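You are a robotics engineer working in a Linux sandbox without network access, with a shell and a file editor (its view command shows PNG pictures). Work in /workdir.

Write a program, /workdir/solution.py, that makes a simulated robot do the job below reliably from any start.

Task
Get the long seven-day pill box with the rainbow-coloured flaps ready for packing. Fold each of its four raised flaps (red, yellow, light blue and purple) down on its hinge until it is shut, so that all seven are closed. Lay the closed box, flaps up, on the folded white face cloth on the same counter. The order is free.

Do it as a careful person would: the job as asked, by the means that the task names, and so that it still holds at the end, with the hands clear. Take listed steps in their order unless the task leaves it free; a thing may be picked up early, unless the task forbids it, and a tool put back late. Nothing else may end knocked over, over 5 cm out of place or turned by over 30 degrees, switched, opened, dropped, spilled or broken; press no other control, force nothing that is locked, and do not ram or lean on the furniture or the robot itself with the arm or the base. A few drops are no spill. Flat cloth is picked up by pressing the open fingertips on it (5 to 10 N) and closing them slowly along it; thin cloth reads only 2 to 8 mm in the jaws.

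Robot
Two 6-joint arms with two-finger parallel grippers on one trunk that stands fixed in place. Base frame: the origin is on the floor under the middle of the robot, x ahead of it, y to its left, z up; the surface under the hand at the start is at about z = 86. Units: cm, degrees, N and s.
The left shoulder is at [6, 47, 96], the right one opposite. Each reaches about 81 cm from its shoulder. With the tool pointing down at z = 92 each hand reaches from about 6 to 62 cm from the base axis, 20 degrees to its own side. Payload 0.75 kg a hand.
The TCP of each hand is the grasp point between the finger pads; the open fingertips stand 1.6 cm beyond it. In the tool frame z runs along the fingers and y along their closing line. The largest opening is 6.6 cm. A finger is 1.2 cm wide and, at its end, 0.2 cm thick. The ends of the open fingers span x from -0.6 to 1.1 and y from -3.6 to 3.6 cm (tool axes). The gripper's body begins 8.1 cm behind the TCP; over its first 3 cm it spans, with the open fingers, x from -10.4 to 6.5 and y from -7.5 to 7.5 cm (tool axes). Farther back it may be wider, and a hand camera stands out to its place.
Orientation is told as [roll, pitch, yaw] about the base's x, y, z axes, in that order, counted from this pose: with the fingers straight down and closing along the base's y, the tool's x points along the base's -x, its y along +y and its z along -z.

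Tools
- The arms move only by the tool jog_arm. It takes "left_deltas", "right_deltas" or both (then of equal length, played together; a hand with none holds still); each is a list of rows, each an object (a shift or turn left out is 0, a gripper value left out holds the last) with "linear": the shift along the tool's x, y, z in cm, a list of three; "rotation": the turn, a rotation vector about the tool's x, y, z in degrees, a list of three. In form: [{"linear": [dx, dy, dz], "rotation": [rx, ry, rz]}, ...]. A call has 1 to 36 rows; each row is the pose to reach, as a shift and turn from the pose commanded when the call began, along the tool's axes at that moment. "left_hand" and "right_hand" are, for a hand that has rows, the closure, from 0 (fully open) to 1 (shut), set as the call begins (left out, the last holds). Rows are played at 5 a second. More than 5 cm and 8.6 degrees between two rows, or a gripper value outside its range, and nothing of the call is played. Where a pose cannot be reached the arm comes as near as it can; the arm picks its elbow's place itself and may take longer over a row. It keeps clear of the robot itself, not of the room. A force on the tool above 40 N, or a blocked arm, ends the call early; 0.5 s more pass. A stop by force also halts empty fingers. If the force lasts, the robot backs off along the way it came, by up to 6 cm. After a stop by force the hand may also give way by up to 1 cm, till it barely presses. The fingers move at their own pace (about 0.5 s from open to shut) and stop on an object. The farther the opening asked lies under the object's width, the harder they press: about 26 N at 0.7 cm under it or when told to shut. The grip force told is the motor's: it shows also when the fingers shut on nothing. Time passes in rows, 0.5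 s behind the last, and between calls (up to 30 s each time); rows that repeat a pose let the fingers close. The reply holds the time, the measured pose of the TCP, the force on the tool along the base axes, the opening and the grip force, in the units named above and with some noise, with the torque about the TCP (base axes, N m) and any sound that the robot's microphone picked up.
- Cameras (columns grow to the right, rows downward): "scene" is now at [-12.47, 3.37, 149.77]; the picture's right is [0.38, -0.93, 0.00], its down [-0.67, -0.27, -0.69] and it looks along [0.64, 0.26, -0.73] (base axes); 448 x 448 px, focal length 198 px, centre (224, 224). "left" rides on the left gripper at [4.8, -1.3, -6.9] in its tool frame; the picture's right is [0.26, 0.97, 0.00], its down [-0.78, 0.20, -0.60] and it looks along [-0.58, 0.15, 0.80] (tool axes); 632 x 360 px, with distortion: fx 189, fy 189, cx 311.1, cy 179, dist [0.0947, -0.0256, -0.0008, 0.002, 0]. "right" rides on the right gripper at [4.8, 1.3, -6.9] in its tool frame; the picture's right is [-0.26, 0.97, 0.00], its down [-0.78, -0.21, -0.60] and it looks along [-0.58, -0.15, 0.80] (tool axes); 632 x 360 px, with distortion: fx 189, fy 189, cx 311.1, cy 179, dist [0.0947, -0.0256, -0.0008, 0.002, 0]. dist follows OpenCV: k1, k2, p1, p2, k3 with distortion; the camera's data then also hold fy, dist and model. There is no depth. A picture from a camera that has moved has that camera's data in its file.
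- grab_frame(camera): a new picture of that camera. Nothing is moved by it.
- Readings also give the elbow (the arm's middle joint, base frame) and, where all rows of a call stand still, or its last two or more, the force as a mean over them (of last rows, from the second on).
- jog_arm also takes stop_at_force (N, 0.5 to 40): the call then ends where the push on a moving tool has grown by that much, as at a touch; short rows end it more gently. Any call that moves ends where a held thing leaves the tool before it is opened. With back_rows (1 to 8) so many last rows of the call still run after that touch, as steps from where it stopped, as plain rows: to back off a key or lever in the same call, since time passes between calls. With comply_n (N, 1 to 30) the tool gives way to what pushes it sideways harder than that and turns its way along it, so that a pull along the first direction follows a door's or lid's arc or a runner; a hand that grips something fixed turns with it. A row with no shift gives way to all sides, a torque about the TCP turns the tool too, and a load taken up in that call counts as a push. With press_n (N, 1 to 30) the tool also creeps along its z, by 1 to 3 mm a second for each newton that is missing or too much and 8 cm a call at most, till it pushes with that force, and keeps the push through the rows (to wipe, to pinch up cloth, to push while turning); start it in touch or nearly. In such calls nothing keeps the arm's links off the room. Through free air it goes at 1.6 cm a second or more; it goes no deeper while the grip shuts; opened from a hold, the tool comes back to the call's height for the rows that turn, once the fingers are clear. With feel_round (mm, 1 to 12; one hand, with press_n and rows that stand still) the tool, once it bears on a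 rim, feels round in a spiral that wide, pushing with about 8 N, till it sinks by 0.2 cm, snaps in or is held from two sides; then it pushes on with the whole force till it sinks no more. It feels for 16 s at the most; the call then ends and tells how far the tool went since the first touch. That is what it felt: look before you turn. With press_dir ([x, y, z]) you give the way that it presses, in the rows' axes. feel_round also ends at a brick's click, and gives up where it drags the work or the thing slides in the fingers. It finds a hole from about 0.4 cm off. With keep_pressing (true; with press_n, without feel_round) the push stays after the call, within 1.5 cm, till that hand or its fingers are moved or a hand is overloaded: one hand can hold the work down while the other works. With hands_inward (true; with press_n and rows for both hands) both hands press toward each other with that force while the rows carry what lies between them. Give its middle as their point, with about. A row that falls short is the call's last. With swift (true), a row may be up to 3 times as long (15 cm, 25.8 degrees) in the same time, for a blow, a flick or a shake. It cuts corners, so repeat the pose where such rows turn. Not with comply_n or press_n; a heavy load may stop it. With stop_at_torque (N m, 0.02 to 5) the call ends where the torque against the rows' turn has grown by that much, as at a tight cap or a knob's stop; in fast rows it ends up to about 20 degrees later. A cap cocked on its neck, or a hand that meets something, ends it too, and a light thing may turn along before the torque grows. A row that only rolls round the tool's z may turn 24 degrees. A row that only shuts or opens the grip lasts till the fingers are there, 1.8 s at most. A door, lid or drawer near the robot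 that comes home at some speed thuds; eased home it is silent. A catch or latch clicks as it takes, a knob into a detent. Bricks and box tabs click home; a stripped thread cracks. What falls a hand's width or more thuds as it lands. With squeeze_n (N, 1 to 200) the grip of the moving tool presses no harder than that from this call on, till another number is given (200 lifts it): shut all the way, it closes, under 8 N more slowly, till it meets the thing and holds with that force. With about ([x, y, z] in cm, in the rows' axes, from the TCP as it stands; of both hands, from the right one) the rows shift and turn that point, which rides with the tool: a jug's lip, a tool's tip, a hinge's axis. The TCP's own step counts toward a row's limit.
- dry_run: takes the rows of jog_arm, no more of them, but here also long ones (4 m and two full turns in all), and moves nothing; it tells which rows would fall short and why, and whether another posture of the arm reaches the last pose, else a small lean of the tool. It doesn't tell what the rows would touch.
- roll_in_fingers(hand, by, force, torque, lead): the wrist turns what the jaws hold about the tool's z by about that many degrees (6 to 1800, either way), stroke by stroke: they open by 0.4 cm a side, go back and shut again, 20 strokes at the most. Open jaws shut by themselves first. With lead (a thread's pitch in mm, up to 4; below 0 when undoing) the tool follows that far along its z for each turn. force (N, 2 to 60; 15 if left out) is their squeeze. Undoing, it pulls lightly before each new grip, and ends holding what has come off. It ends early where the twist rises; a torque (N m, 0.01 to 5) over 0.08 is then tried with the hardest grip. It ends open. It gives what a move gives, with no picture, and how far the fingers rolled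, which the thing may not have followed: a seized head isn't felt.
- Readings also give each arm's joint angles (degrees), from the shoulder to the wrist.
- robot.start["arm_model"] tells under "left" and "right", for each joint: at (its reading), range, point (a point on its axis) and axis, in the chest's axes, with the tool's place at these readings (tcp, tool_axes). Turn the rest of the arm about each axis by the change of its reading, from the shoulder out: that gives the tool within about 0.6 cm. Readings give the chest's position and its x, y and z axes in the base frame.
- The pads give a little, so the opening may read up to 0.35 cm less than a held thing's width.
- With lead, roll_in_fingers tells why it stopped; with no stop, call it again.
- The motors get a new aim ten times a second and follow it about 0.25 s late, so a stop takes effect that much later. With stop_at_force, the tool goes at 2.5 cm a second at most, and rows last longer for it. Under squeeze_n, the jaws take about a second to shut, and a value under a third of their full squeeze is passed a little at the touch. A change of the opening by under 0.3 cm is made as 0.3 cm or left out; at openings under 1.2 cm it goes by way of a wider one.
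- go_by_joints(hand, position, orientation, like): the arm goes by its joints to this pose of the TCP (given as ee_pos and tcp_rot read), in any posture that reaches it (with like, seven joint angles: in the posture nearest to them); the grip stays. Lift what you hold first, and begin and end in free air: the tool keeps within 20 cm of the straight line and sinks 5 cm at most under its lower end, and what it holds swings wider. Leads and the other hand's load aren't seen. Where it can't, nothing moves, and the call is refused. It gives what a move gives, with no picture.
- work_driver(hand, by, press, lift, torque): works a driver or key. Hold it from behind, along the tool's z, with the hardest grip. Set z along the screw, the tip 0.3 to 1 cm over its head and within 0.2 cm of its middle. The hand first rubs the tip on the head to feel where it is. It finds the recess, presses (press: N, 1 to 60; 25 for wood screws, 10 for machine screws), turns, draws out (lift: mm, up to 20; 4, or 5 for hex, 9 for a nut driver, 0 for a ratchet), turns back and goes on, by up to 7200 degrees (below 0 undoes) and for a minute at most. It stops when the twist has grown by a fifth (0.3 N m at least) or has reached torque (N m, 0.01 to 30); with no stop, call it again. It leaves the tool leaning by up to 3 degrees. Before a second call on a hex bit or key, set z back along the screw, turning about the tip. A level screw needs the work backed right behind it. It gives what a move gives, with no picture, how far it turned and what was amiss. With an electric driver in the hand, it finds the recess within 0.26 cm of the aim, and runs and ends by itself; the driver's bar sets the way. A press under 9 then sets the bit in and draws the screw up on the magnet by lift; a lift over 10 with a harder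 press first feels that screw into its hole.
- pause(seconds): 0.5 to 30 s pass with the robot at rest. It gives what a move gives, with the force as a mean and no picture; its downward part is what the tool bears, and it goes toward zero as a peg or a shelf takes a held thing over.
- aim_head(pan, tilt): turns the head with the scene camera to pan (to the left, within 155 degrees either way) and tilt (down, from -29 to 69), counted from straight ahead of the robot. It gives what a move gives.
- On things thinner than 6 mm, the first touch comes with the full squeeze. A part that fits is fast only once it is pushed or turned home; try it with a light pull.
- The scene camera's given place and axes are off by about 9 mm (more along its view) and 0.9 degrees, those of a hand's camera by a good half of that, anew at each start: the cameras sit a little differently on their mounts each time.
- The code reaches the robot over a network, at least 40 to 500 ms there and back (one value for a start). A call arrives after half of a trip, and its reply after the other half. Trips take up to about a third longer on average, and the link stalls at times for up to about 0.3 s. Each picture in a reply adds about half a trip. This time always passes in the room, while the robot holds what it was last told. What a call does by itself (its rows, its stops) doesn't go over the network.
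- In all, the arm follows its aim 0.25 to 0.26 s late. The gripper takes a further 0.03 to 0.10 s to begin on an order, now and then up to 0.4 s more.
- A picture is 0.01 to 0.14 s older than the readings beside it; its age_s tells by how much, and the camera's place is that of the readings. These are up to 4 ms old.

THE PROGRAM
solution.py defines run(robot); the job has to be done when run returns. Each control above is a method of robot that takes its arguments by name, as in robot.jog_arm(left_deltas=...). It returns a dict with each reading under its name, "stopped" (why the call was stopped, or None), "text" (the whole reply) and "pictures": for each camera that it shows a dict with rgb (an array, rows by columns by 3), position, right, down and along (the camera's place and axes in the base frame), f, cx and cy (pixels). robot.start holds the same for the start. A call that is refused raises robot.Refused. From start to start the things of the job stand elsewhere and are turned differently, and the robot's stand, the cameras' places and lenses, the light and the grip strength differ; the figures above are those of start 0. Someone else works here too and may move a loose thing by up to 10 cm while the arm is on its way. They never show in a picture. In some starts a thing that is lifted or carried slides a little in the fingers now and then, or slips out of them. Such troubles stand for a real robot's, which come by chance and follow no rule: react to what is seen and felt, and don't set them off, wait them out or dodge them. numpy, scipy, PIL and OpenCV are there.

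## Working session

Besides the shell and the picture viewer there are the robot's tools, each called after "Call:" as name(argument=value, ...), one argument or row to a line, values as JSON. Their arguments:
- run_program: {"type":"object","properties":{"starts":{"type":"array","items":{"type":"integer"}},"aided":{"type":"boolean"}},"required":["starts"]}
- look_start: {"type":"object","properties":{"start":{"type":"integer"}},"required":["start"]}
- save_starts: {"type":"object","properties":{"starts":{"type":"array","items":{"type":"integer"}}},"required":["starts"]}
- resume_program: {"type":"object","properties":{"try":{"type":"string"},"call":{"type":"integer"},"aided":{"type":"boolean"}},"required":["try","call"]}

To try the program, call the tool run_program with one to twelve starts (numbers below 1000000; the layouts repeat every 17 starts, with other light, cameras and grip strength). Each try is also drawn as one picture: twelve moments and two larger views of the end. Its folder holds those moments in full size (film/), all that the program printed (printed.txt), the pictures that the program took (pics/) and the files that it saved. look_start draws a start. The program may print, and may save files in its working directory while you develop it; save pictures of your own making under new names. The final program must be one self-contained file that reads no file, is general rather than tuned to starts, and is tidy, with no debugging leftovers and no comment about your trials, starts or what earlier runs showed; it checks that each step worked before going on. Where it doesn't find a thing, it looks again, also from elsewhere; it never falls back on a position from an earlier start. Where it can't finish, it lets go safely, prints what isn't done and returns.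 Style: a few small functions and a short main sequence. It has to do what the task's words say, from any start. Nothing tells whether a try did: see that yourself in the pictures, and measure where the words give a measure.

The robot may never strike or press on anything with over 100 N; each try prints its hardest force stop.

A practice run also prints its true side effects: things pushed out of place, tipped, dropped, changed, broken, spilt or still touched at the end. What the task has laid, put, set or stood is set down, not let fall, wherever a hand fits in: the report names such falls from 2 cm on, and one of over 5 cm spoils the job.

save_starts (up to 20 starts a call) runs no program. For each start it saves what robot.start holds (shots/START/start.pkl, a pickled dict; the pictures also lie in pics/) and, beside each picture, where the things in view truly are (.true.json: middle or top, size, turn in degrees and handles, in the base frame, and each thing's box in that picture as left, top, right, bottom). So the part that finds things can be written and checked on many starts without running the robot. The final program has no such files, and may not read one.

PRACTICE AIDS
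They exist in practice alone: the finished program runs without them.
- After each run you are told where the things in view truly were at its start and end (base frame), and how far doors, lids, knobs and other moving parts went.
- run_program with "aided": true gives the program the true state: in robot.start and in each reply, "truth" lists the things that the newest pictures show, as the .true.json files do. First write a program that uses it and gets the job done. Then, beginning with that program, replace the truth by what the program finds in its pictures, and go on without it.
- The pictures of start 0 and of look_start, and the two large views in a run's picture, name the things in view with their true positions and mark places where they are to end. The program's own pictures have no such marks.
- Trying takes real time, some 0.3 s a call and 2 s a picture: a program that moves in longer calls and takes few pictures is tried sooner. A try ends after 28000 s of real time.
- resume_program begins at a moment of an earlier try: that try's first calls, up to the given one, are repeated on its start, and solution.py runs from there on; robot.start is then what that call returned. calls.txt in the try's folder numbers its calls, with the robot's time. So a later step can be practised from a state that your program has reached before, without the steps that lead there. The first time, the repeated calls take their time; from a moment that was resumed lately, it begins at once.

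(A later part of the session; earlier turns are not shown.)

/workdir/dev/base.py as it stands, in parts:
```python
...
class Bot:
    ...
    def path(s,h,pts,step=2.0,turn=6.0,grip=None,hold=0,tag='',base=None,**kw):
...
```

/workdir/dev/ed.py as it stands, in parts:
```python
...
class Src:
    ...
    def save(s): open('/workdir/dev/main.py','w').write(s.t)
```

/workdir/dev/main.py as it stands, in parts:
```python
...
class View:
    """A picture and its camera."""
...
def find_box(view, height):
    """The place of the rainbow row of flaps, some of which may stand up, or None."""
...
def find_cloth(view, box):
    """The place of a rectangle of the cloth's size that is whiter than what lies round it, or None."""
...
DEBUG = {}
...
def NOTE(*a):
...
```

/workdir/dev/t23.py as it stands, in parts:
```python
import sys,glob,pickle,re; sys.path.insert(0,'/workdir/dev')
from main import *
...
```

Call:
run_program(
  starts=[5109,5110,5111,5112,5113,5114,5115,5116],
)

```text
start 5109: the program ran to its end; ended at 179 s after 83 calls; force stops 0; side effects: none; picture: runs/013_start5109/film.png
truly, at the start (base frame, cm): Monday lid of the pill box middle [33.5, -20.3, 90.5], turned to 100.0 degrees (shut 0.0, open 125.0); Wednesday lid of the pill box middle [38.2, -18.1, 90.5], turned to 100.0 degrees (shut 0.0, open 125.0); Friday lid of the pill box middle [42.9, -15.9, 90.5], turned to 100.0 degrees (shut 0.0, open 125.0); Sunday lid of the pill box middle [47.6, -13.7, 90.5], turned to 100.0 degrees (shut 0.0, open 125.0); pill box middle [41.6, -19.3, 87.1], turned 25.0 degrees; face cloth middle [40.0, 18.6, 86.6], its own corners [[27.9, 24.6, 86.3], [28.0, 24.2, 86.9], [52.0, 24.0, 86.9], [51.9, 24.4, 86.3]], 52% lying open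; electric toothbrush middle [52.0, -35.5, 96.7], turned -90.0 degrees; Tuesday lid of the pill box middle [36.9, -21.6, 88.4], turned to -0.0 degrees (shut 0.0, open 125.0); Thursday lid of the pill box middle [41.6, -19.4, 88.4], turned to -0.0 degrees (shut 0.0, open 125.0); vitamin tablet middle [38.2, -42.1, 86.8], turned -90.0 degrees; vitamin tablet middle [38.2, -44.5, 86.8], turned -90.0 degrees; vitamin tablet middle [40.3, -43.3, 86.8], turned -90.0 degrees; tablet dish middle [39.0, -43.3, 86.8], turned -90.0 degrees; Saturday lid of the pill box middle [46.3, -17.2, 88.4], turned to -0.0 degrees (shut 0.0, open 125.0); face cleansing brush button middle [51.0, -48.5, 89.3], slid to -0.0 (shut 0.0, open 0.3); face brush head middle [51.0, -55.5, 89.9], turned to 0.0 degrees (shut 0.0, open 360.0)
truly, at the end (base frame, cm): Monday lid of the pill box middle [30.9, 18.1, 89.4], turned to -0.0 degrees (shut 0.0, open 125.0); Wednesday lid of the pill box middle [36.1, 18.1, 89.4], turned to -0.0 degrees (shut 0.0, open 125.0); Friday lid of the pill box middle [41.3, 18.1, 89.4], turned to -0.0 degrees (shut 0.0, open 125.0); Sunday lid of the pill box middle [46.5, 18.1, 89.4], turned to -0.0 degrees (shut 0.0, open 125.0); pill box middle [38.7, 18.2, 88.1], turned 0.0 degrees; face cloth middle [40.0, 18.6, 86.5], its own corners [[27.8, 24.7, 86.3], [27.9, 24.2, 86.9], [52.0, 24.0, 86.9], [51.9, 24.4, 86.3]], 52% lying open; vitamin tablet middle [38.2, -42.1, 86.8], turned -90.0 degrees; vitamin tablet middle [38.2, -44.5, 86.8], turned -90.0 degrees; tablet dish middle [39.0, -43.3, 86.8], turned -90.0 degrees; vitamin tablet middle [40.3, -43.3, 86.8], turned -90.0 degrees; Tuesday lid of the pill box middle [33.5, 18.1, 89.4], turned to -0.0 degrees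 (shut 0.0, open 125.0); hot towel cabinet door middle [49.7, 37.9, 105.9], turned to 0.0 degrees (shut 0.0, open 110.0); Thursday lid of the pill box middle [38.7, 18.1, 89.4], turned to -0.0 degrees (shut 0.0, open 125.0); electric toothbrush button middle [50.6, -35.5, 97.6], slid to -0.0 (shut 0.0, open 0.3); electric toothbrush middle [52.0, -35.5, 96.7], turned -90.0 degrees; Saturday lid of the pill box middle [43.9, 18.1, 89.4], turned to -0.0 degrees (shut 0.0, open 125.0)
truly, parts that move: Monday lid of the pill box turns from 0 (shut) to 125 (open) degrees: 100 at the start, -0 to 100 on the way, -0 at the end; Wednesday lid of the pill box turns from 0 (shut) to 125 (open) degrees: 100 at the start, -0 to 100 on the way, -0 at the end; Friday lid of the pill box turns from 0 (shut) to 125 (open) degrees: 100 at the start, -0 to 100 on the way, -0 at the end; Sunday lid of the pill box turns from 0 (shut) to 125 (open) degrees: 100 at the start, -0 to 100 on the way, -0 at the end; Tuesday lid of the pill box turns from 0 (shut) to 125 (open) degrees: -0 at the start, -0 to 0.5 on the way, -0 at the end; Thursday lid of the pill box turns from 0 (shut) to 125 (open) degrees: -0 at the start, -0 to -0 on the way, -0 at the end; Saturday lid of the pill box turns from 0 (shut) to 125 (open) degrees: -0 at the start, -0 to -0 on the way, -0 at the end; face cleansing brush button slides from 0 (shut) to 3 (open) mm: -0 at the start, -0 to -0 on the way, -0 at the end
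All seven flaps are shut and the box lies on the cloth.

start 5110: the program ran to its end; ended at 169 s after 82 calls; force stops 0; side effects: none; picture: runs/013_start5110/film.png
truly, at the start (base frame, cm): Monday lid of the pill box middle [36.4, -14.8, 90.5], turned to 100.0 degrees (shut 0.0, open 125.0); Wednesday lid of the pill box middle [38.0, -9.8, 90.5], turned to 100.0 degrees (shut 0.0, open 125.0); Friday lid of the pill box middle [39.7, -4.9, 90.5], turned to 100.0 degrees (shut 0.0, open 125.0); Sunday lid of the pill box middle [41.4, 0.0, 90.5], turned to 100.0 degrees (shut 0.0, open 125.0); pill box middle [41.3, -8.2, 87.1], turned 71.0 degrees; face cloth middle [35.0, 18.6, 86.6], its own corners [[22.8, 24.7, 86.3], [22.9, 24.3, 86.9], [47.0, 24.0, 86.9], [46.9, 24.5, 86.3]], 52% lying open; Tuesday lid of the pill box middle [39.7, -13.2, 88.4], turned to -0.0 degrees (shut 0.0, open 125.0); electric toothbrush middle [47.0, -35.5, 96.7], turned -90.0 degrees; hot towel cabinet switch middle [44.8, 23.0, 89.4], turned to -7.0 degrees (shut -7.0, open 7.0); Thursday lid of the pill box middle [41.4, -8.2, 88.4], turned to -0.0 degrees (shut 0.0, open 125.0); Saturday lid of the pill box middle [43.1, -3.3, 88.4], turned to -0.0 degrees (shut 0.0, open 125.0); vitamin tablet middle [33.2, -38.8, 86.8], turned -90.0 degrees; vitamin tablet middle [35.3, -40.0, 86.8], turned -90.0 degrees; kettle switch middle [52.3, 2.8, 89.8], turned to 0.0 degrees (shut 0.0, open 14.0); tablet dish middle [34.0, -40.0, 86.8], turned -90.0 degrees; vitamin tablet middle [33.2, -41.2, 86.8], turned -90.0 degrees
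truly, at the end (base frame, cm): Monday lid of the pill box middle [26.2, 18.5, 89.4], turned to -0.0 degrees (shut 0.0, open 125.0); Wednesday lid of the pill box middle [31.4, 18.2, 89.4], turned to -0.0 degrees (shut 0.0, open 125.0); Friday lid of the pill box middle [36.6, 17.9, 89.4], turned to -0.0 degrees (shut 0.0, open 125.0); Sunday lid of the pill box middle [41.8, 17.6, 89.4], turned to -0.0 degrees (shut 0.0, open 125.0); pill box middle [34.0, 18.2, 88.1], turned -3.0 degrees; face cloth middle [35.0, 18.6, 86.5], its own corners [[22.8, 24.7, 86.3], [22.9, 24.2, 86.9], [47.0, 24.0, 86.9], [46.9, 24.5, 86.3]], 52% lying open; vitamin tablet middle [33.2, -38.8, 86.8], turned -90.0 degrees; vitamin tablet middle [33.2, -41.2, 86.8], turned -90.0 degrees; tablet dish middle [34.0, -40.0, 86.8], turned -90.0 degrees; vitamin tablet middle [35.3, -40.0, 86.8], turned -90.0 degrees; hot towel cabinet door middle [44.7, 37.9, 105.9], turned to 0.0 degrees (shut 0.0, open 110.0); Tuesday lid of the pill box middle [28.8, 18.4, 89.4], turned to -0.0 degrees (shut 0.0, open 125.0); electric toothbrush button middle [45.6, -35.5, 97.6], slid to -0.0 (shut 0.0, open 0.3); Thursday lid of the pill box middle [34.0, 18.1, 89.4], turned to -0.0 degrees (shut 0.0, open 125.0); electric toothbrush middle [47.0, -35.5, 96.7], turned -90.0 degrees; face cleansing brush button middle [46.0, -48.5, 89.3], slid to -0.0 (shut 0.0, open 0.3)
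truly, parts that move: Monday lid of the pill box turns from 0 (shut) to 125 (open) degrees: 100 at the start, -0 to 100 on the way, -0 at the end; Wednesday lid of the pill box turns from 0 (shut) to 125 (open) degrees: 100 at the start, -0 to 100 on the way, -0 at the end; Friday lid of the pill box turns from 0 (shut) to 125 (open) degrees: 100 at the start, -0 to 100 on the way, -0 at the end; Sunday lid of the pill box turns from 0 (shut) to 125 (open) degrees: 100 at the start, -0 to 100 on the way, -0 at the end; Tuesday lid of the pill box turns from 0 (shut) to 125 (open) degrees: -0 at the start, -0 to -0 on the way, -0 at the end; hot towel cabinet switch turns from -7 (shut) to 7 (open) degrees: -7 at the start, -7 to -7 on the way, -7 at the end; Thursday lid of the pill box turns from 0 (shut) to 125 (open) degrees: -0 at the start, -0 to -0 on the way, -0 at the end; Saturday lid of the pill box turns from 0 (shut) to 125 (open) degrees: -0 at the start, -0 to -0 on the way, -0 at the end
All seven flaps are shut and the box lies on the cloth.

start 5111: the program ran to its end; ended at 186 s after 88 calls; force stops 0; side effects: none; picture: runs/013_start5111/film.png
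truly, at the start (base frame, cm): Monday lid of the pill box middle [51.6, 4.4, 90.5], turned to 100.0 degrees (shut 0.0, open 125.0); Wednesday lid of the pill box middle [46.4, 4.2, 90.5], turned to 100.0 degrees (shut 0.0, open 125.0); Friday lid of the pill box middle [41.2, 4.1, 90.5], turned to 100.0 degrees (shut 0.0, open 125.0); Sunday lid of the pill box middle [36.0, 3.9, 90.5], turned to 100.0 degrees (shut 0.0, open 125.0); pill box middle [43.7, 6.7, 87.1], turned -178.0 degrees; face cloth middle [40.0, 23.6, 86.6], its own corners [[27.9, 29.6, 86.3], [28.0, 29.2, 86.9], [52.0, 29.0, 86.9], [51.9, 29.4, 86.3]], 52% lying open; hot towel cabinet door middle [49.7, 42.9, 105.9], turned to 0.0 degrees (shut 0.0, open 110.0); vitamin tablet middle [38.2, -11.0, 86.8], turned -90.0 degrees; vitamin tablet middle [38.2, -13.4, 86.8], turned -90.0 degrees; tablet dish middle [39.0, -12.2, 86.8], turned -90.0 degrees; vitamin tablet middle [40.3, -12.2, 86.8], turned -90.0 degrees; Saturday lid of the pill box middle [38.5, 6.6, 88.4], turned to -0.0 degrees (shut 0.0, open 125.0); hot towel cabinet switch middle [49.8, 28.0, 89.4], turned to -7.0 degrees (shut -7.0, open 7.0); Thursday lid of the pill box middle [43.7, 6.8, 88.4], turned to -0.0 degrees (shut 0.0, open 125.0); Tuesday lid of the pill box middle [48.9, 7.0, 88.4], turned to -0.0 degrees (shut 0.0, open 125.0); kettle lid middle [67.1, 12.9, 107.5], turned to -0.0 degrees (shut 0.0, open 82.0)
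truly, at the end (base frame, cm): Monday lid of the pill box middle [47.0, 22.5, 89.4], turned to -0.0 degrees (shut 0.0, open 125.0); Wednesday lid of the pill box middle [41.8, 22.6, 89.4], turned to -0.0 degrees (shut 0.0, open 125.0); Friday lid of the pill box middle [36.6, 22.8, 89.4], turned to -0.0 degrees (shut 0.0, open 125.0); Sunday lid of the pill box middle [31.4, 22.9, 89.4], turned to -0.0 degrees (shut 0.0, open 125.0); pill box middle [39.2, 22.6, 88.1], turned 179.0 degrees; face cloth middle [40.0, 23.6, 86.5], its own corners [[27.9, 29.6, 86.3], [28.0, 29.2, 86.9], [52.0, 29.0, 86.9], [51.9, 29.4, 86.3]], 52% lying open; Saturday lid of the pill box middle [34.0, 22.8, 89.4], turned to -0.0 degrees (shut 0.0, open 125.0); Thursday lid of the pill box middle [39.2, 22.7, 89.4], turned to -0.0 degrees (shut 0.0, open 125.0); hot towel cabinet door middle [49.7, 42.9, 105.9], turned to 0.0 degrees (shut 0.0, open 110.0); Tuesday lid of the pill box middle [44.4, 22.6, 89.4], turned to -0.0 degrees (shut 0.0, open 125.0); electric toothbrush button middle [50.6, -30.5, 97.6], slid to -0.0 (shut 0.0, open 0.3); electric toothbrush middle [52.0, -30.5, 96.7], turned -90.0 degrees; vitamin tablet middle [38.2, -13.4, 86.8], turned -90.0 degrees; face cleansing brush button middle [51.0, -43.5, 89.3], slid to -0.0 (shut 0.0, open 0.3); tablet dish middle [39.0, -12.2, 86.8], turned -90.0 degrees; face cleansing brush middle [51.0, -46.5, 87.5], turned -90.0 degrees
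truly, parts that move: Monday lid of the pill box turns from 0 (shut) to 125 (open) degrees: 100 at the start, -0 to 100 on the way, -0 at the end; Wednesday lid of the pill box turns from 0 (shut) to 125 (open) degrees: 100 at the start, -0 to 100 on the way, -0 at the end; Friday lid of the pill box turns from 0 (shut) to 125 (open) degrees: 100 at the start, -0 to 100 on the way, -0 at the end; Sunday lid of the pill box turns from 0 (shut) to 125 (open) degrees: 100 at the start, -0 to 100 on the way, -0 at the end; hot towel cabinet door turns from 0 (shut) to 110 (open) degrees: 0 at the start, 0 to 0 on the way, 0 at the end; Saturday lid of the pill box turns from 0 (shut) to 125 (open) degrees: -0 at the start, -0 to 0.1 on the way, -0 at the end; hot towel cabinet switch turns from -7 (shut) to 7 (open) degrees: -7 at the start, -7 to -7 on the way, -7 at the end; Thursday lid of the pill box turns from 0 (shut) to 125 (open) degrees: -0 at the start, -0 to -0 on the way, -0 at the end
All seven flaps are shut and the box lies on the cloth.

start 5112: the program ran to its end; ended at 176 s after 87 calls; force stops 0; side effects: none; picture: runs/013_start5112/film.png
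truly, at the start (base frame, cm): Monday lid of the pill box middle [47.5, -29.6, 90.5], turned to 100.0 degrees (shut 0.0, open 125.0); Sunday lid of the pill box middle [37.6, -17.5, 90.5], turned to 100.0 degrees (shut 0.0, open 125.0); pill box middle [44.5, -21.9, 87.1], turned 129.0 degrees; face cloth middle [40.0, 18.6, 86.6], its own corners [[27.8, 24.7, 86.3], [27.9, 24.3, 86.9], [52.0, 24.0, 86.9], [51.9, 24.5, 86.3]], 52% lying open; electric toothbrush button middle [50.6, -35.5, 97.6], slid to -0.0 (shut 0.0, open 0.3); vitamin tablet middle [38.2, -36.1, 86.8], turned -90.0 degrees; vitamin tablet middle [38.2, -38.5, 86.8], turned -90.0 degrees; tablet dish middle [39.0, -37.3, 86.8], turned -90.0 degrees; vitamin tablet middle [40.3, -37.3, 86.8], turned -90.0 degrees; electric toothbrush middle [52.0, -35.5, 96.7], turned -90.0 degrees; Saturday lid of the pill box middle [41.3, -17.8, 88.4], turned to -0.0 degrees (shut 0.0, open 125.0); Thursday lid of the pill box middle [44.6, -21.8, 88.4], turned to -0.0 degrees (shut 0.0, open 125.0); Tuesday lid of the pill box middle [47.9, -25.9, 88.4], turned to -0.0 degrees (shut 0.0, open 125.0); kettle switch middle [57.3, 2.8, 89.8], turned to 0.0 degrees (shut 0.0, open 14.0); face cleansing brush button middle [51.0, -48.5, 89.3], slid to -0.0 (shut 0.0, open 0.3); face cleansing brush middle [51.0, -51.5, 87.5], turned -90.0 degrees
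truly, at the end (base frame, cm): Monday lid of the pill box middle [46.7, 17.4, 89.4], turned to -0.0 degrees (shut 0.0, open 125.0); Wednesday lid of the pill box middle [41.5, 17.6, 89.4], turned to -0.0 degrees (shut 0.0, open 125.0); Friday lid of the pill box middle [36.3, 17.9, 89.4], turned to -0.0 degrees (shut 0.0, open 125.0); Sunday lid of the pill box middle [31.1, 18.2, 89.4], turned to -0.0 degrees (shut 0.0, open 125.0); pill box middle [38.9, 17.7, 88.1], turned 177.0 degrees; face cloth middle [40.0, 18.6, 86.5], its own corners [[27.8, 24.7, 86.3], [27.9, 24.2, 86.9], [52.0, 24.0, 86.9], [51.9, 24.5, 86.3]], 52% lying open; vitamin tablet middle [38.2, -38.5, 86.8], turned -90.0 degrees; vitamin tablet middle [38.2, -36.1, 86.8], turned -90.0 degrees; tablet dish middle [39.0, -37.3, 86.8], turned -90.0 degrees; vitamin tablet middle [40.3, -37.3, 86.8], turned -90.0 degrees; Saturday lid of the pill box middle [33.7, 18.0, 89.4], turned to -0.0 degrees (shut 0.0, open 125.0); hot towel cabinet door middle [49.7, 37.9, 105.9], turned to 0.0 degrees (shut 0.0, open 110.0); Thursday lid of the pill box middle [38.9, 17.8, 89.4], turned to -0.0 degrees (shut 0.0, open 125.0); electric toothbrush button middle [50.6, -35.5, 97.6], slid to -0.0 (shut 0.0, open 0.3); electric toothbrush middle [52.0, -35.5, 96.7], turned -90.0 degrees; Tuesday lid of the pill box middle [44.1, 17.5, 89.4], turned to -0.0 degrees (shut 0.0, open 125.0)
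truly, parts that move: Monday lid of the pill box turns from 0 (shut) to 125 (open) degrees: 100 at the start, -0 to 100 on the way, -0 at the end; Sunday lid of the pill box turns from 0 (shut) to 125 (open) degrees: 100 at the start, -0 to 100 on the way, -0 at the end; electric toothbrush button slides from 0 (shut) to 3 (open) mm: -0 at the start, -0 to -0 on the way, -0 at the end; Saturday lid of the pill box turns from 0 (shut) to 125 (open) degrees: -0 at the start, -0 to 0.4 on the way, -0 at the end; Thursday lid of the pill box turns from 0 (shut) to 125 (open) degrees: -0 at the start, -0 to -0 on the way, -0 at the end; Tuesday lid of the pill box turns from 0 (shut) to 125 (open) degrees: -0 at the start, -0 to -0 on the way, -0 at the end; kettle switch turns from 0 (shut) to 14 (open) degrees: 0 at the start, 0 to 0 on the way, 0 at the end; face cleansing brush button slides from 0 (shut) to 3 (open) mm: -0 at the start, -0 to -0 on the way, -0 at the end
All seven flaps are shut and the box lies on the cloth.

start 5113: the program ran to its end; ended at 193 s after 87 calls; force stops 0; side effects: none; picture: runs/013_start5113/film.png
truly, at the start (base frame, cm): Monday lid of the pill box middle [42.0, -2.2, 90.5], turned to 100.0 degrees (shut 0.0, open 125.0); Wednesday lid of the pill box middle [38.7, -6.2, 90.5], turned to 100.0 degrees (shut 0.0, open 125.0); Friday lid of the pill box middle [35.4, -10.2, 90.5], turned to 100.0 degrees (shut 0.0, open 125.0); Sunday lid of the pill box middle [32.1, -14.2, 90.5], turned to 100.0 degrees (shut 0.0, open 125.0); pill box middle [35.1, -6.6, 87.1], turned -130.0 degrees; face cloth middle [40.0, 23.6, 86.6], its own corners [[27.9, 29.6, 86.3], [28.0, 29.2, 86.9], [52.0, 29.0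, 86.9], [51.9, 29.4, 86.3]], 52% lying open; electric toothbrush button middle [50.6, -30.5, 97.6], slid to -0.0 (shut 0.0, open 0.3); Saturday lid of the pill box middle [31.7, -10.6, 88.4], turned to -0.0 degrees (shut 0.0, open 125.0); vitamin tablet middle [38.2, -32.7, 86.8], turned -90.0 degrees; electric toothbrush middle [52.0, -30.5, 96.7], turned -90.0 degrees; vitamin tablet middle [40.3, -33.9, 86.8], turned -90.0 degrees; tablet dish middle [39.0, -33.9, 86.8], turned -90.0 degrees; Thursday lid of the pill box middle [35.0, -6.5, 88.4], turned to -0.0 degrees (shut 0.0, open 125.0); vitamin tablet middle [38.2, -35.1, 86.8], turned -90.0 degrees; Tuesday lid of the pill box middle [38.3, -2.5, 88.4], turned to -0.0 degrees (shut 0.0, open 125.0); aroma diffuser power button middle [61.5, -7.5, 88.0], slid to -0.0 (shut 0.0, open 0.3)
truly, at the end (base frame, cm): Monday lid of the pill box middle [31.8, 22.8, 89.4], turned to -0.0 degrees (shut 0.0, open 125.0); Wednesday lid of the pill box middle [37.0, 22.5, 89.4], turned to -0.0 degrees (shut 0.0, open 125.0); Friday lid of the pill box middle [42.2, 22.3, 89.4], turned to -0.0 degrees (shut 0.0, open 125.0); Sunday lid of the pill box middle [47.4, 22.0, 89.4], turned to -0.0 degrees (shut 0.0, open 125.0); pill box middle [39.6, 22.5, 88.1], turned -3.0 degrees; face cloth middle [40.0, 23.6, 86.5], its own corners [[27.9, 29.7, 86.3], [27.9, 29.3, 86.9], [52.0, 29.0, 86.9], [51.9, 29.4, 86.3]], 52% lying open; vitamin tablet middle [38.2, -35.1, 86.8], turned -90.0 degrees; Tuesday lid of the pill box middle [34.4, 22.6, 89.4], turned to -0.0 degrees (shut 0.0, open 125.0); vitamin tablet middle [38.2, -32.7, 86.8], turned -90.0 degrees; tablet dish middle [39.0, -33.9, 86.8], turned -90.0 degrees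; vitamin tablet middle [40.3, -33.9, 86.8], turned -90.0 degrees; Thursday lid of the pill box middle [39.6, 22.4, 89.4], turned to -0.0 degrees (shut 0.0, open 125.0); hot towel cabinet door middle [49.7, 42.9, 105.9], turned to 0.0 degrees (shut 0.0, open 110.0); electric toothbrush button middle [50.6, -30.5, 97.6], slid to -0.0 (shut 0.0, open 0.3); Saturday lid of the pill box middle [44.8, 22.1, 89.4], turned to -0.0 degrees (shut 0.0, open 125.0); electric toothbrush middle [52.0, -30.5, 96.7], turned -90.0 degrees
truly, parts that move: Monday lid of the pill box turns from 0 (shut) to 125 (open) degrees: 100 at the start, -0 to 100 on the way, -0 at the end; Wednesday lid of the pill box turns from 0 (shut) to 125 (open) degrees: 100 at the start, -0 to 100 on the way, -0 at the end; Friday lid of the pill box turns from 0 (shut) to 125 (open) degrees: 100 at the start, -0 to 100 on the way, -0 at the end; Sunday lid of the pill box turns from 0 (shut) to 125 (open) degrees: 100 at the start, -0 to 100 on the way, -0 at the end; electric toothbrush button slides from 0 (shut) to 3 (open) mm: -0 at the start, -0 to -0 on the way, -0 at the end; Saturday lid of the pill box turns from 0 (shut) to 125 (open) degrees: -0 at the start, -0 to -0 on the way, -0 at the end; Thursday lid of the pill box turns from 0 (shut) to 125 (open) degrees: -0 at the start, -0 to -0 on the way, -0 at the end; Tuesday lid of the pill box turns from 0 (shut) to 125 (open) degrees: -0 at the start, -0 to -0 on the way, -0 at the end
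All seven flaps are shut and the box lies on the cloth.

start 5114: the program ran to its end; ended at 180 s after 84 calls; force stops 0; side effects: none; picture: runs/013_start5114/film.png
truly, at the start (base frame, cm): Monday lid of the pill box middle [37.6, -18.0, 90.5], turned to 100.0 degrees (shut 0.0, open 125.0); Wednesday lid of the pill box middle [36.3, -13.0, 90.5], turned to 100.0 degrees (shut 0.0, open 125.0); Friday lid of the pill box middle [35.0, -7.9, 90.5], turned to 100.0 degrees (shut 0.0, open 125.0); Sunday lid of the pill box middle [33.7, -2.9, 90.5], turned to 100.0 degrees (shut 0.0, open 125.0); pill box middle [38.1, -9.8, 87.1], turned 105.0 degrees; face cloth middle [35.0, 18.6, 86.6], its own corners [[22.9, 24.7, 86.3], [23.0, 24.2, 86.9], [47.0, 24.0, 86.9], [46.9, 24.4, 86.3]], 52% lying open; Saturday lid of the pill box middle [36.9, -4.8, 88.4], turned to -0.0 degrees (shut 0.0, open 125.0); Thursday lid of the pill box middle [38.2, -9.8, 88.4], turned to -0.0 degrees (shut 0.0, open 125.0); kettle switch middle [52.3, 2.7, 89.8], turned to 0.0 degrees (shut 0.0, open 14.0); Tuesday lid of the pill box middle [39.5, -14.8, 88.4], turned to -0.0 degrees (shut 0.0, open 125.0); vitamin tablet middle [30.0, -24.3, 86.8], turned -90.0 degrees; vitamin tablet middle [32.1, -25.5, 86.8], turned -90.0 degrees; tablet dish middle [30.8, -25.5, 86.8], turned -90.0 degrees; vitamin tablet middle [30.0, -26.7, 86.8], turned -90.0 degrees; hot towel cabinet switch middle [44.8, 23.0, 89.4], turned to -7.0 degrees (shut -7.0, open 7.0); kettle lid middle [62.1, 7.9, 107.5], turned to -0.0 degrees (shut 0.0, open 82.0)
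truly, at the end (base frame, cm): Monday lid of the pill box middle [42.3, 17.0, 89.4], turned to -0.0 degrees (shut 0.0, open 125.0); Wednesday lid of the pill box middle [37.1, 17.5, 89.4], turned to -0.0 degrees (shut 0.0, open 125.0); Friday lid of the pill box middle [32.0, 18.0, 89.4], turned to -0.0 degrees (shut 0.0, open 125.0); Sunday lid of the pill box middle [26.8, 18.4, 89.4], turned to -0.0 degrees (shut 0.0, open 125.0); pill box middle [34.5, 17.6, 88.1], turned 175.0 degrees; face cloth middle [35.0, 18.6, 86.5], its own corners [[22.9, 24.7, 86.3], [23.0, 24.3, 86.9], [47.0, 24.0, 86.9], [46.9, 24.4, 86.3]], 52% lying open; vitamin tablet middle [30.0, -26.7, 86.8], turned -90.0 degrees; tablet dish middle [30.8, -25.5, 86.8], turned -90.0 degrees; vitamin tablet middle [30.0, -24.3, 86.8], turned -90.0 degrees; vitamin tablet middle [32.1, -25.5, 86.8], turned -90.0 degrees; hot towel cabinet door middle [44.7, 37.9, 105.9], turned to 0.0 degrees (shut 0.0, open 110.0); electric toothbrush button middle [45.6, -35.5, 97.6], slid to -0.0 (shut 0.0, open 0.3); Saturday lid of the pill box middle [29.4, 18.2, 89.4], turned to -0.0 degrees (shut 0.0, open 125.0); electric toothbrush middle [47.0, -35.5, 96.7], turned -90.0 degrees; Thursday lid of the pill box middle [34.5, 17.7, 89.4], turned to -0.0 degrees (shut 0.0, open 125.0); face cleansing brush button middle [46.0, -48.5, 89.3], slid to -0.0 (shut 0.0, open 0.3)
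truly, parts that move: Monday lid of the pill box turns from 0 (shut) to 125 (open) degrees: 100 at the start, -0 to 100 on the way, -0 at the end; Wednesday lid of the pill box turns from 0 (shut) to 125 (open) degrees: 100 at the start, -0 to 100 on the way, -0 at the end; Friday lid of the pill box turns from 0 (shut) to 125 (open) degrees: 100 at the start, -0 to 124.9 on the way, -0 at the end; Sunday lid of the pill box turns from 0 (shut) to 125 (open) degrees: 100 at the start, -0 to 100 on the way, -0 at the end; Saturday lid of the pill box turns from 0 (shut) to 125 (open) degrees: -0 at the start, -0 to -0 on the way, -0 at the end; Thursday lid of the pill box turns from 0 (shut) to 125 (open) degrees: -0 at the start, -0 to -0 on the way, -0 at the end; kettle switch turns from 0 (shut) to 14 (open) degrees: 0 at the start, 0 to 0 on the way, 0 at the end; Tuesday lid of the pill box turns from 0 (shut) to 125 (open) degrees: -0 at the start, -0 to -0 on the way, -0 at the end
All seven flaps are shut and the box lies on the cloth.

start 5115: the program ran to its end; ended at 185 s after 85 calls; force stops 0; side effects: none; picture: runs/013_start5115/film.png
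truly, at the start (base frame, cm): Monday lid of the pill box middle [29.8, -10.4, 90.5], turned to 100.0 degrees (shut 0.0, open 125.0); Wednesday lid of the pill box middle [34.9, -9.4, 90.5], turned to 100.0 degrees (shut 0.0, open 125.0); Friday lid of the pill box middle [40.0, -8.4, 90.5], turned to 100.0 degrees (shut 0.0, open 125.0); Sunday lid of the pill box middle [45.1, -7.4, 90.5], turned to 100.0 degrees (shut 0.0, open 125.0); pill box middle [38.0, -11.4, 87.1], turned 11.0 degrees; face cloth middle [35.0, 18.6, 86.6], its own corners [[22.9, 24.7, 86.3], [23.0, 24.2, 86.9], [47.0, 24.0, 86.9], [46.9, 24.4, 86.3]], 52% lying open; electric toothbrush button middle [45.6, -35.5, 97.6], slid to -0.0 (shut 0.0, open 0.3); Tuesday lid of the pill box middle [32.9, -12.5, 88.4], turned to -0.0 degrees (shut 0.0, open 125.0); Thursday lid of the pill box middle [38.0, -11.5, 88.4], turned to -0.0 degrees (shut 0.0, open 125.0); electric toothbrush middle [47.0, -35.5, 96.7], turned -90.0 degrees; vitamin tablet middle [33.2, -34.6, 86.8], turned -90.0 degrees; vitamin tablet middle [35.3, -35.8, 86.8], turned -90.0 degrees; Saturday lid of the pill box middle [43.1, -10.5, 88.4], turned to -0.0 degrees (shut 0.0, open 125.0); vitamin tablet middle [33.2, -37.0, 86.8], turned -90.0 degrees; tablet dish middle [34.0, -35.8, 86.8], turned -90.0 degrees; hot towel cabinet switch middle [44.8, 23.0, 89.4], turned to -7.0 degrees (shut -7.0, open 7.0)
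truly, at the end (base frame, cm): Monday lid of the pill box middle [26.0, 18.3, 89.4], turned to -0.0 degrees (shut 0.0, open 125.0); Wednesday lid of the pill box middle [31.2, 18.3, 89.4], turned to -0.0 degrees (shut 0.0, open 125.0); Friday lid of the pill box middle [36.4, 18.3, 89.4], turned to -0.0 degrees (shut 0.0, open 125.0); Sunday lid of the pill box middle [41.6, 18.4, 89.4], turned to -0.0 degrees (shut 0.0, open 125.0); pill box middle [33.8, 18.4, 88.1], turned 0.0 degrees; face cloth middle [35.0, 18.5, 86.5], its own corners [[22.9, 24.6, 86.3], [22.9, 24.2, 86.9], [47.0, 24.0, 86.9], [46.9, 24.4, 86.3]], 52% lying open; vitamin tablet middle [33.2, -37.0, 86.8], turned -90.0 degrees; vitamin tablet middle [33.2, -34.6, 86.8], turned -90.0 degrees; tablet dish middle [34.0, -35.8, 86.8], turned -90.0 degrees; vitamin tablet middle [35.3, -35.8, 86.8], turned -90.0 degrees; hot towel cabinet door middle [44.7, 37.9, 105.9], turned to 0.0 degrees (shut 0.0, open 110.0); Tuesday lid of the pill box middle [28.6, 18.3, 89.4], turned to -0.0 degrees (shut 0.0, open 125.0); electric toothbrush button middle [45.6, -35.5, 97.6], slid to -0.0 (shut 0.0, open 0.3); Thursday lid of the pill box middle [33.8, 18.3, 89.4], turned to -0.0 degrees (shut 0.0, open 125.0); electric toothbrush middle [47.0, -35.5, 96.7], turned -90.0 degrees; Saturday lid of the pill box middle [39.0, 18.4, 89.4], turned to -0.0 degrees (shut 0.0, open 125.0)
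truly, parts that move: Monday lid of the pill box turns from 0 (shut) to 125 (open) degrees: 100 at the start, -0 to 100 on the way, -0 at the end; Wednesday lid of the pill box turns from 0 (shut) to 125 (open) degrees: 100 at the start, -0 to 100 on the way, -0 at the end; Friday lid of the pill box turns from 0 (shut) to 125 (open) degrees: 100 at the start, -0 to 100 on the way, -0 at the end; Sunday lid of the pill box turns from 0 (shut) to 125 (open) degrees: 100 at the start, -0 to 100 on the way, -0 at the end; electric toothbrush button slides from 0 (shut) to 3 (open) mm: -0 at the start, -0 to -0 on the way, -0 at the end; Tuesday lid of the pill box turns from 0 (shut) to 125 (open) degrees: -0 at the start, -0 to 0.1 on the way, -0 at the end; Thursday lid of the pill box turns from 0 (shut) to 125 (open) degrees: -0 at the start, -0 to -0 on the way, -0 at the end; Saturday lid of the pill box turns from 0 (shut) to 125 (open) degrees: -0 at the start, -0 to -0 on the way, -0 at the end
All seven flaps are shut and the box lies on the cloth.

start 5116: the program ran to its end; ended at 242 s after 95 calls; force stops 0; side effects: none; picture: runs/013_start5116/film.png
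truly, at the start (base frame, cm): Monday lid of the pill box middle [44.3, -15.2, 90.5], turned to 100.0 degrees (shut 0.0, open 125.0); Wednesday lid of the pill box middle [39.3, -13.9, 90.5], turned to 100.0 degrees (shut 0.0, open 125.0); Friday lid of the pill box middle [34.3, -12.6, 90.5], turned to 100.0 degrees (shut 0.0, open 125.0); Sunday lid of the pill box middle [29.2, -11.4, 90.5], turned to 100.0 degrees (shut 0.0, open 125.0); pill box middle [37.4, -10.8, 87.1], turned 166.0 degrees; face cloth middle [35.0, 18.6, 86.6], its own corners [[22.9, 24.7, 86.3], [23.0, 24.2, 86.9], [47.0, 24.0, 86.9], [46.9, 24.4, 86.3]], 52% lying open; Saturday lid of the pill box middle [32.4, -9.4, 88.4], turned to -0.0 degrees (shut 0.0, open 125.0); Thursday lid of the pill box middle [37.4, -10.7, 88.4], turned to -0.0 degrees (shut 0.0, open 125.0); electric toothbrush button middle [45.6, -35.5, 97.6], slid to -0.0 (shut 0.0, open 0.3); kettle switch middle [52.3, 2.7, 89.8], turned to 0.0 degrees (shut 0.0, open 14.0); Tuesday lid of the pill box middle [42.5, -12.0, 88.4], turned to -0.0 degrees (shut 0.0, open 125.0); hot towel cabinet switch middle [44.8, 23.0, 89.4], turned to -7.0 degrees (shut -7.0, open 7.0); electric toothbrush middle [47.0, -35.5, 96.7], turned -90.0 degrees; vitamin tablet middle [37.2, -26.7, 86.8], turned -90.0 degrees; vitamin tablet middle [37.2, -24.3, 86.8], turned -90.0 degrees; tablet dish middle [38.0, -25.5, 86.8], turned -90.0 degrees
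truly, at the end (base frame, cm): Monday lid of the pill box middle [41.1, 19.0, 89.4], turned to -0.0 degrees (shut 0.0, open 125.0); Wednesday lid of the pill box middle [35.9, 18.9, 89.4], turned to -0.0 degrees (shut 0.0, open 125.0); Friday lid of the pill box middle [30.7, 18.9, 89.4], turned to -0.0 degrees (shut 0.0, open 125.0); Sunday lid of the pill box middle [25.5, 18.8, 89.5], turned to -0.0 degrees (shut 0.0, open 125.0); pill box middle [33.3, 18.8, 88.1], turned -179.0 degrees; face cloth middle [35.1, 18.5, 86.5], its own corners [[22.9, 24.6, 86.3], [23.0, 24.2, 86.9], [47.0, 23.9, 86.9], [47.0, 24.4, 86.3]], 51% lying open; hot towel cabinet door middle [44.7, 37.9, 105.9], turned to 0.0 degrees (shut 0.0, open 110.0); Saturday lid of the pill box middle [28.1, 18.8, 89.5], turned to -0.0 degrees (shut 0.0, open 125.0); electric toothbrush button middle [45.6, -35.5, 97.6], slid to -0.0 (shut 0.0, open 0.3); vitamin tablet middle [37.2, -26.7, 86.8], turned -90.0 degrees; Thursday lid of the pill box middle [33.3, 18.9, 89.4], turned to -0.0 degrees (shut 0.0, open 125.0); vitamin tablet middle [37.2, -24.3, 86.8], turned -90.0 degrees; tablet dish middle [38.0, -25.5, 86.8], turned -90.0 degrees; vitamin tablet middle [39.3, -25.5, 86.8], turned -90.0 degrees; electric toothbrush middle [47.0, -35.5, 96.7], turned -90.0 degrees; Tuesday lid of the pill box middle [38.5, 19.0, 89.4], turned to -0.0 degrees (shut 0.0, open 125.0)
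truly, parts that move: Monday lid of the pill box turns from 0 (shut) to 125 (open) degrees: 100 at the start, -0 to 100 on the way, -0 at the end; Wednesday lid of the pill box turns from 0 (shut) to 125 (open) degrees: 100 at the start, -0 to 100 on the way, -0 at the end; Friday lid of the pill box turns from 0 (shut) to 125 (open) degrees: 100 at the start, -0 to 100 on the way, -0 at the end; Sunday lid of the pill box turns from 0 (shut) to 125 (open) degrees: 100 at the start, -0 to 100 on the way, -0 at the end; Saturday lid of the pill box turns from 0 (shut) to 125 (open) degrees: -0 at the start, -0 to 0.1 on the way, -0 at the end; Thursday lid of the pill box turns from 0 (shut) to 125 (open) degrees: -0 at the start, -0 to -0 on the way, -0 at the end; electric toothbrush button slides from 0 (shut) to 3 (open) mm: -0 at the start, -0 to -0 on the way, -0 at the end; kettle switch turns from 0 (shut) to 14 (open) degrees: 0 at the start, 0 to 0 on the way, 0 at the end
Looking again, as the box is not where the head saw it.
All seven flaps are shut and the box lies on the cloth.
```

View /workdir/runs/013_start5116/film.png

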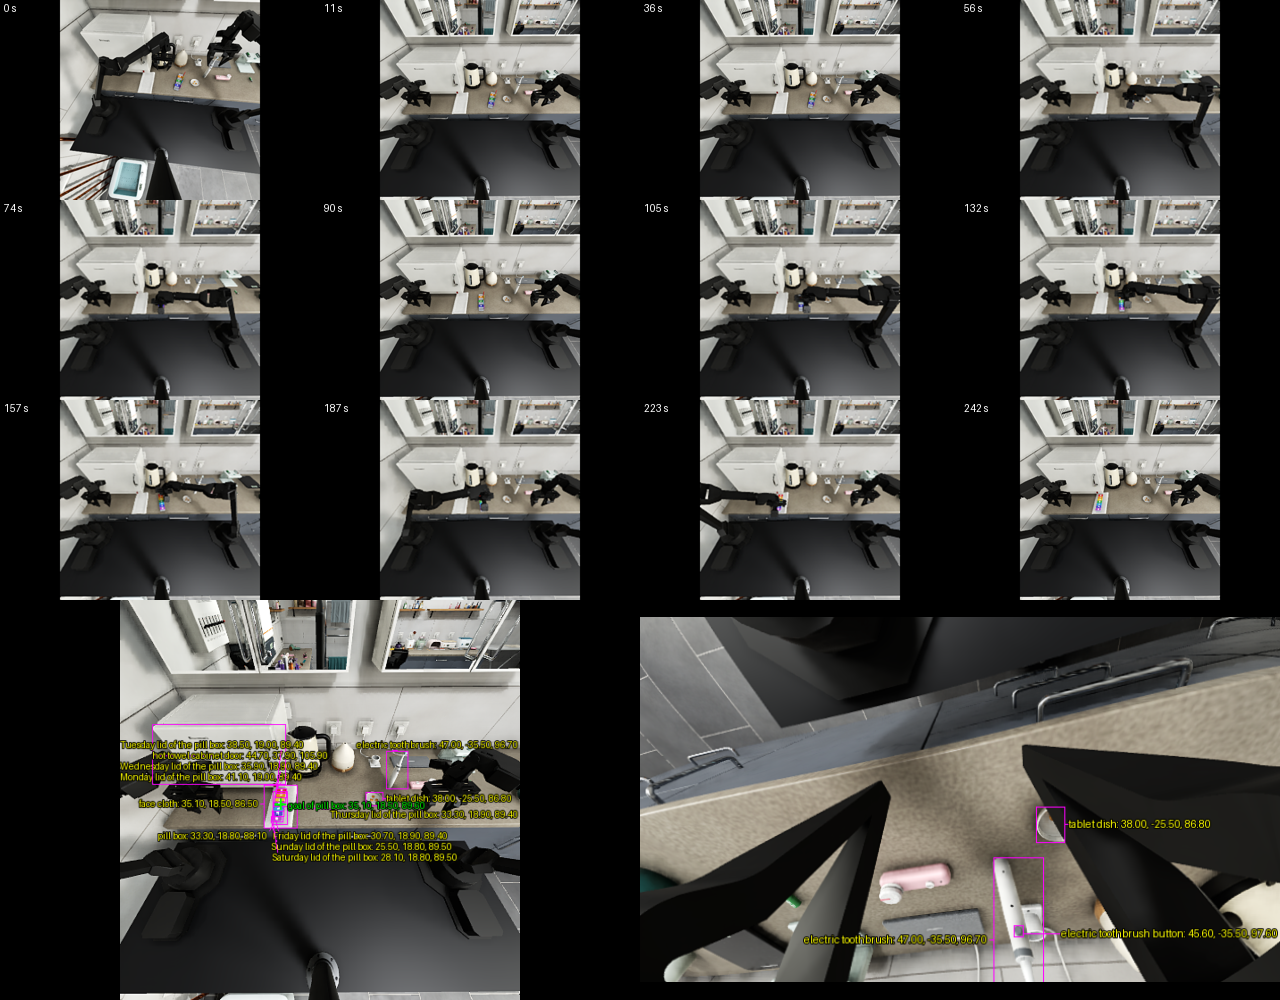

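```bash
cd /workdir && cat runs/013_start5116/calls.txt | cut -c1-170; ls runs/013_start5116 runs/013_start5116/pics | head -80
```

```text
1 4.0 s jog_arm
2 5.2 s go_by_joints
3 7.9 s jog_arm
4 9.1 s go_by_joints
5 10.7 s aim_head
6 11.2 s grab_frame
7 19.6 s jog_arm
8 22.0 s jog_arm
9 22.5 s grab_frame
10 30.9 s jog_arm
11 33.0 s jog_arm
12 34.3 s go_by_joints
13 35.8 s aim_head
14 36.2 s grab_frame
15 44.2 s jog_arm
16 46.4 s jog_arm
17 46.9 s grab_frame
18 51.2 s jog_arm
19 52.4 s jog_arm
20 52.8 s grab_frame
21 56.4 s jog_arm
22 57.6 s jog_arm
23 59.2 s jog_arm
24 62.5 s jog_arm
25 65.3 s jog_arm
26 67.9 s jog_arm
27 69.6 s jog_arm
28 71.2 s jog_arm
29 72.4 s jog_arm
30 74.0 s jog_arm
31 76.4 s jog_arm
32 78.8 s jog_arm
33 84.6 s jog_arm
34 87.0 s jog_arm
35 88.2 s go_by_joints
36 89.7 s aim_head
37 90.1 s grab_frame
38 98.1 s jog_arm
39 100.9 s jog_arm
40 101.4 s grab_frame
41 105.5 s jog_arm
42 105.9 s grab_frame
43 110.9 s jog_arm
44 115.7 s jog_arm
45 117.7 s jog_arm
46 119.3 s jog_arm
47 119.8 s grab_frame
48 125.3 s jog_arm
49 130.1 s jog_arm
50 132.1 s jog_arm
51 133.4 s jog_arm
52 133.9 s grab_frame
53 139.1 s jog_arm
54 143.7 s jog_arm
55 145.6 s jog_arm
56 147.0 s jog_arm
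57 147.5 s grab_frame
58 152.6 s jog_arm
59 157.3 s jog_arm
60 159.3 s jog_arm
61 161.2 s jog_arm
62 161.7 s grab_frame
63 169.9 s jog_arm
64 172.8 s jog_arm
65 174.0 s go_by_joints
66 175.5 s aim_head
67 175.9 s grab_frame
68 184.0 s jog_arm
69 186.7 s jog_arm
70 187.2 s grab_frame
71 192.0 s jog_arm
72 193.1 s jog_arm
73 193.7 s grab_frame
74 197.5 s jog_arm
75 198.7 s jog_arm
76 199.9 s jog_arm
77 201.6 s jog_arm
78 202.8 s jog_arm
79 203.9 s jog_arm
80 207.6 s jog_arm
81 209.5 s jog_arm
82 213.6 s jog_arm
83 215.0 s jog_arm
84 216.6 s jog_arm
85 217.8 s jog_arm
86 220.1 s jog_arm
87 223.3 s jog_arm
88 225.9 s jog_arm
89 227.3 s jog_arm
90 227.8 s grab_frame
91 235.9 s jog_arm
92 238.3 s jog_arm
93 239.5 s go_by_joints
94 241.0 s aim_head
95 241.4 s grab_frame
runs/013_start5116:
calls.txt
film
film.png
pics
printed.txt
solution.py

runs/013_start5116/pics:
000_left.json
000_left.png
000_right.json
000_right.png
000_scene.json
000_scene.png
008_scene.json
008_scene.png
012_right.json
012_right.png
018_scene.json
018_scene.png
022_right.json
022_right.png
026_right.json
026_right.png
049_scene.json
049_scene.png
053_right.json
053_right.png
056_right.json
056_right.png
062_right.json
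062_right.png
069_right.json
069_right.png
076_right.json
076_right.png
082_right.json
082_right.png
088_scene.json
088_scene.png
092_left.json
092_left.png
095_left.json
095_left.png
115_left.json
115_left.png
121_scene.json
121_scene.png
```

```bash
cd /workdir && cat > dev/t24.py <<'E'
import sys,json,glob; sys.path.insert(0,'/workdir/dev')
from main import *
from PIL import Image
def pic(p):
    j=json.load(open(p.replace('.png','.json'))); j['rgb']=np.array(Image.open(p).convert('RGB')); return j
d=sys.argv[1]
for p in sorted(glob.glob(d+'/pics/*scene.png'))[1:]:
    j=pic(p)
    try:
        v=View(j); b=find_box(v,86); c=find_cloth(v,b); NOTE(p[-13:],b,DEBUG['box'],c,DEBUG['cloth'])
    except Exception as e: print(j.keys(),e); break
E
python dev/t24.py runs/013_start5116; cat runs/013_start5116/pics/008_scene.json; python - <<'E'
from PIL import Image
import glob
ps=sorted(glob.glob('/workdir/runs/013_start5114/pics/*'+'.png'))
ps=[p for p in ps if 'scene' not in p][2:]
print(ps)
W=Image.new('RGB',(632*2,360*((len(ps)+1)//2)))
for i,p in enumerate(ps): W.paste(Image.open(p),(632*(i%2),360*(i//2)))
W.save('/tmp/m.png')
E
```

```text
008_scene.png (40.0,-11.5,86.0|165) 3.1 (36.5,18.5,87.0|1) 1.6
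018_scene.png (40.0,-11.5,86.0|165) 3.1 (36.5,18.5,87.0|1) 1.6
049_scene.png (37.5,-1.0,86.0|-180) 3.0 (36.5,18.5,87.0|1) 1.6
088_scene.png (36.5,-1.5,86.0|-174) 4.0 (36.5,18.5,87.0|1) 1.6
121_scene.png (36.0,19.5,86.0|-179) 3.9 (36.5,18.5,87.0|-2) 1.8
{"position": [-12.18, 0.01, 149.22], "right": [0.0013, -1.0, 0.0], "down": [-0.7664, -0.001, -0.6424], "along": [0.6424, 0.0009, -0.7664], "f": 182.0, "cx": 224.0, "cy": 224.0, "age_s": 0.026}['/workdir/runs/013_start5114/pics/010_right.png', '/workdir/runs/013_start5114/pics/014_right.png', '/workdir/runs/013_start5114/pics/039_right.png', '/workdir/runs/013_start5114/pics/042_right.png', '/workdir/runs/013_start5114/pics/048_right.png', '/workdir/runs/013_start5114/pics/055_right.png', '/workdir/runs/013_start5114/pics/062_right.png', '/workdir/runs/013_start5114/pics/069_right.png', '/workdir/runs/013_start5114/pics/079_left.png', '/workdir/runs/013_start5114/pics/083_left.png', '/workdir/runs/013_start5114/pics/100_left.png']
```

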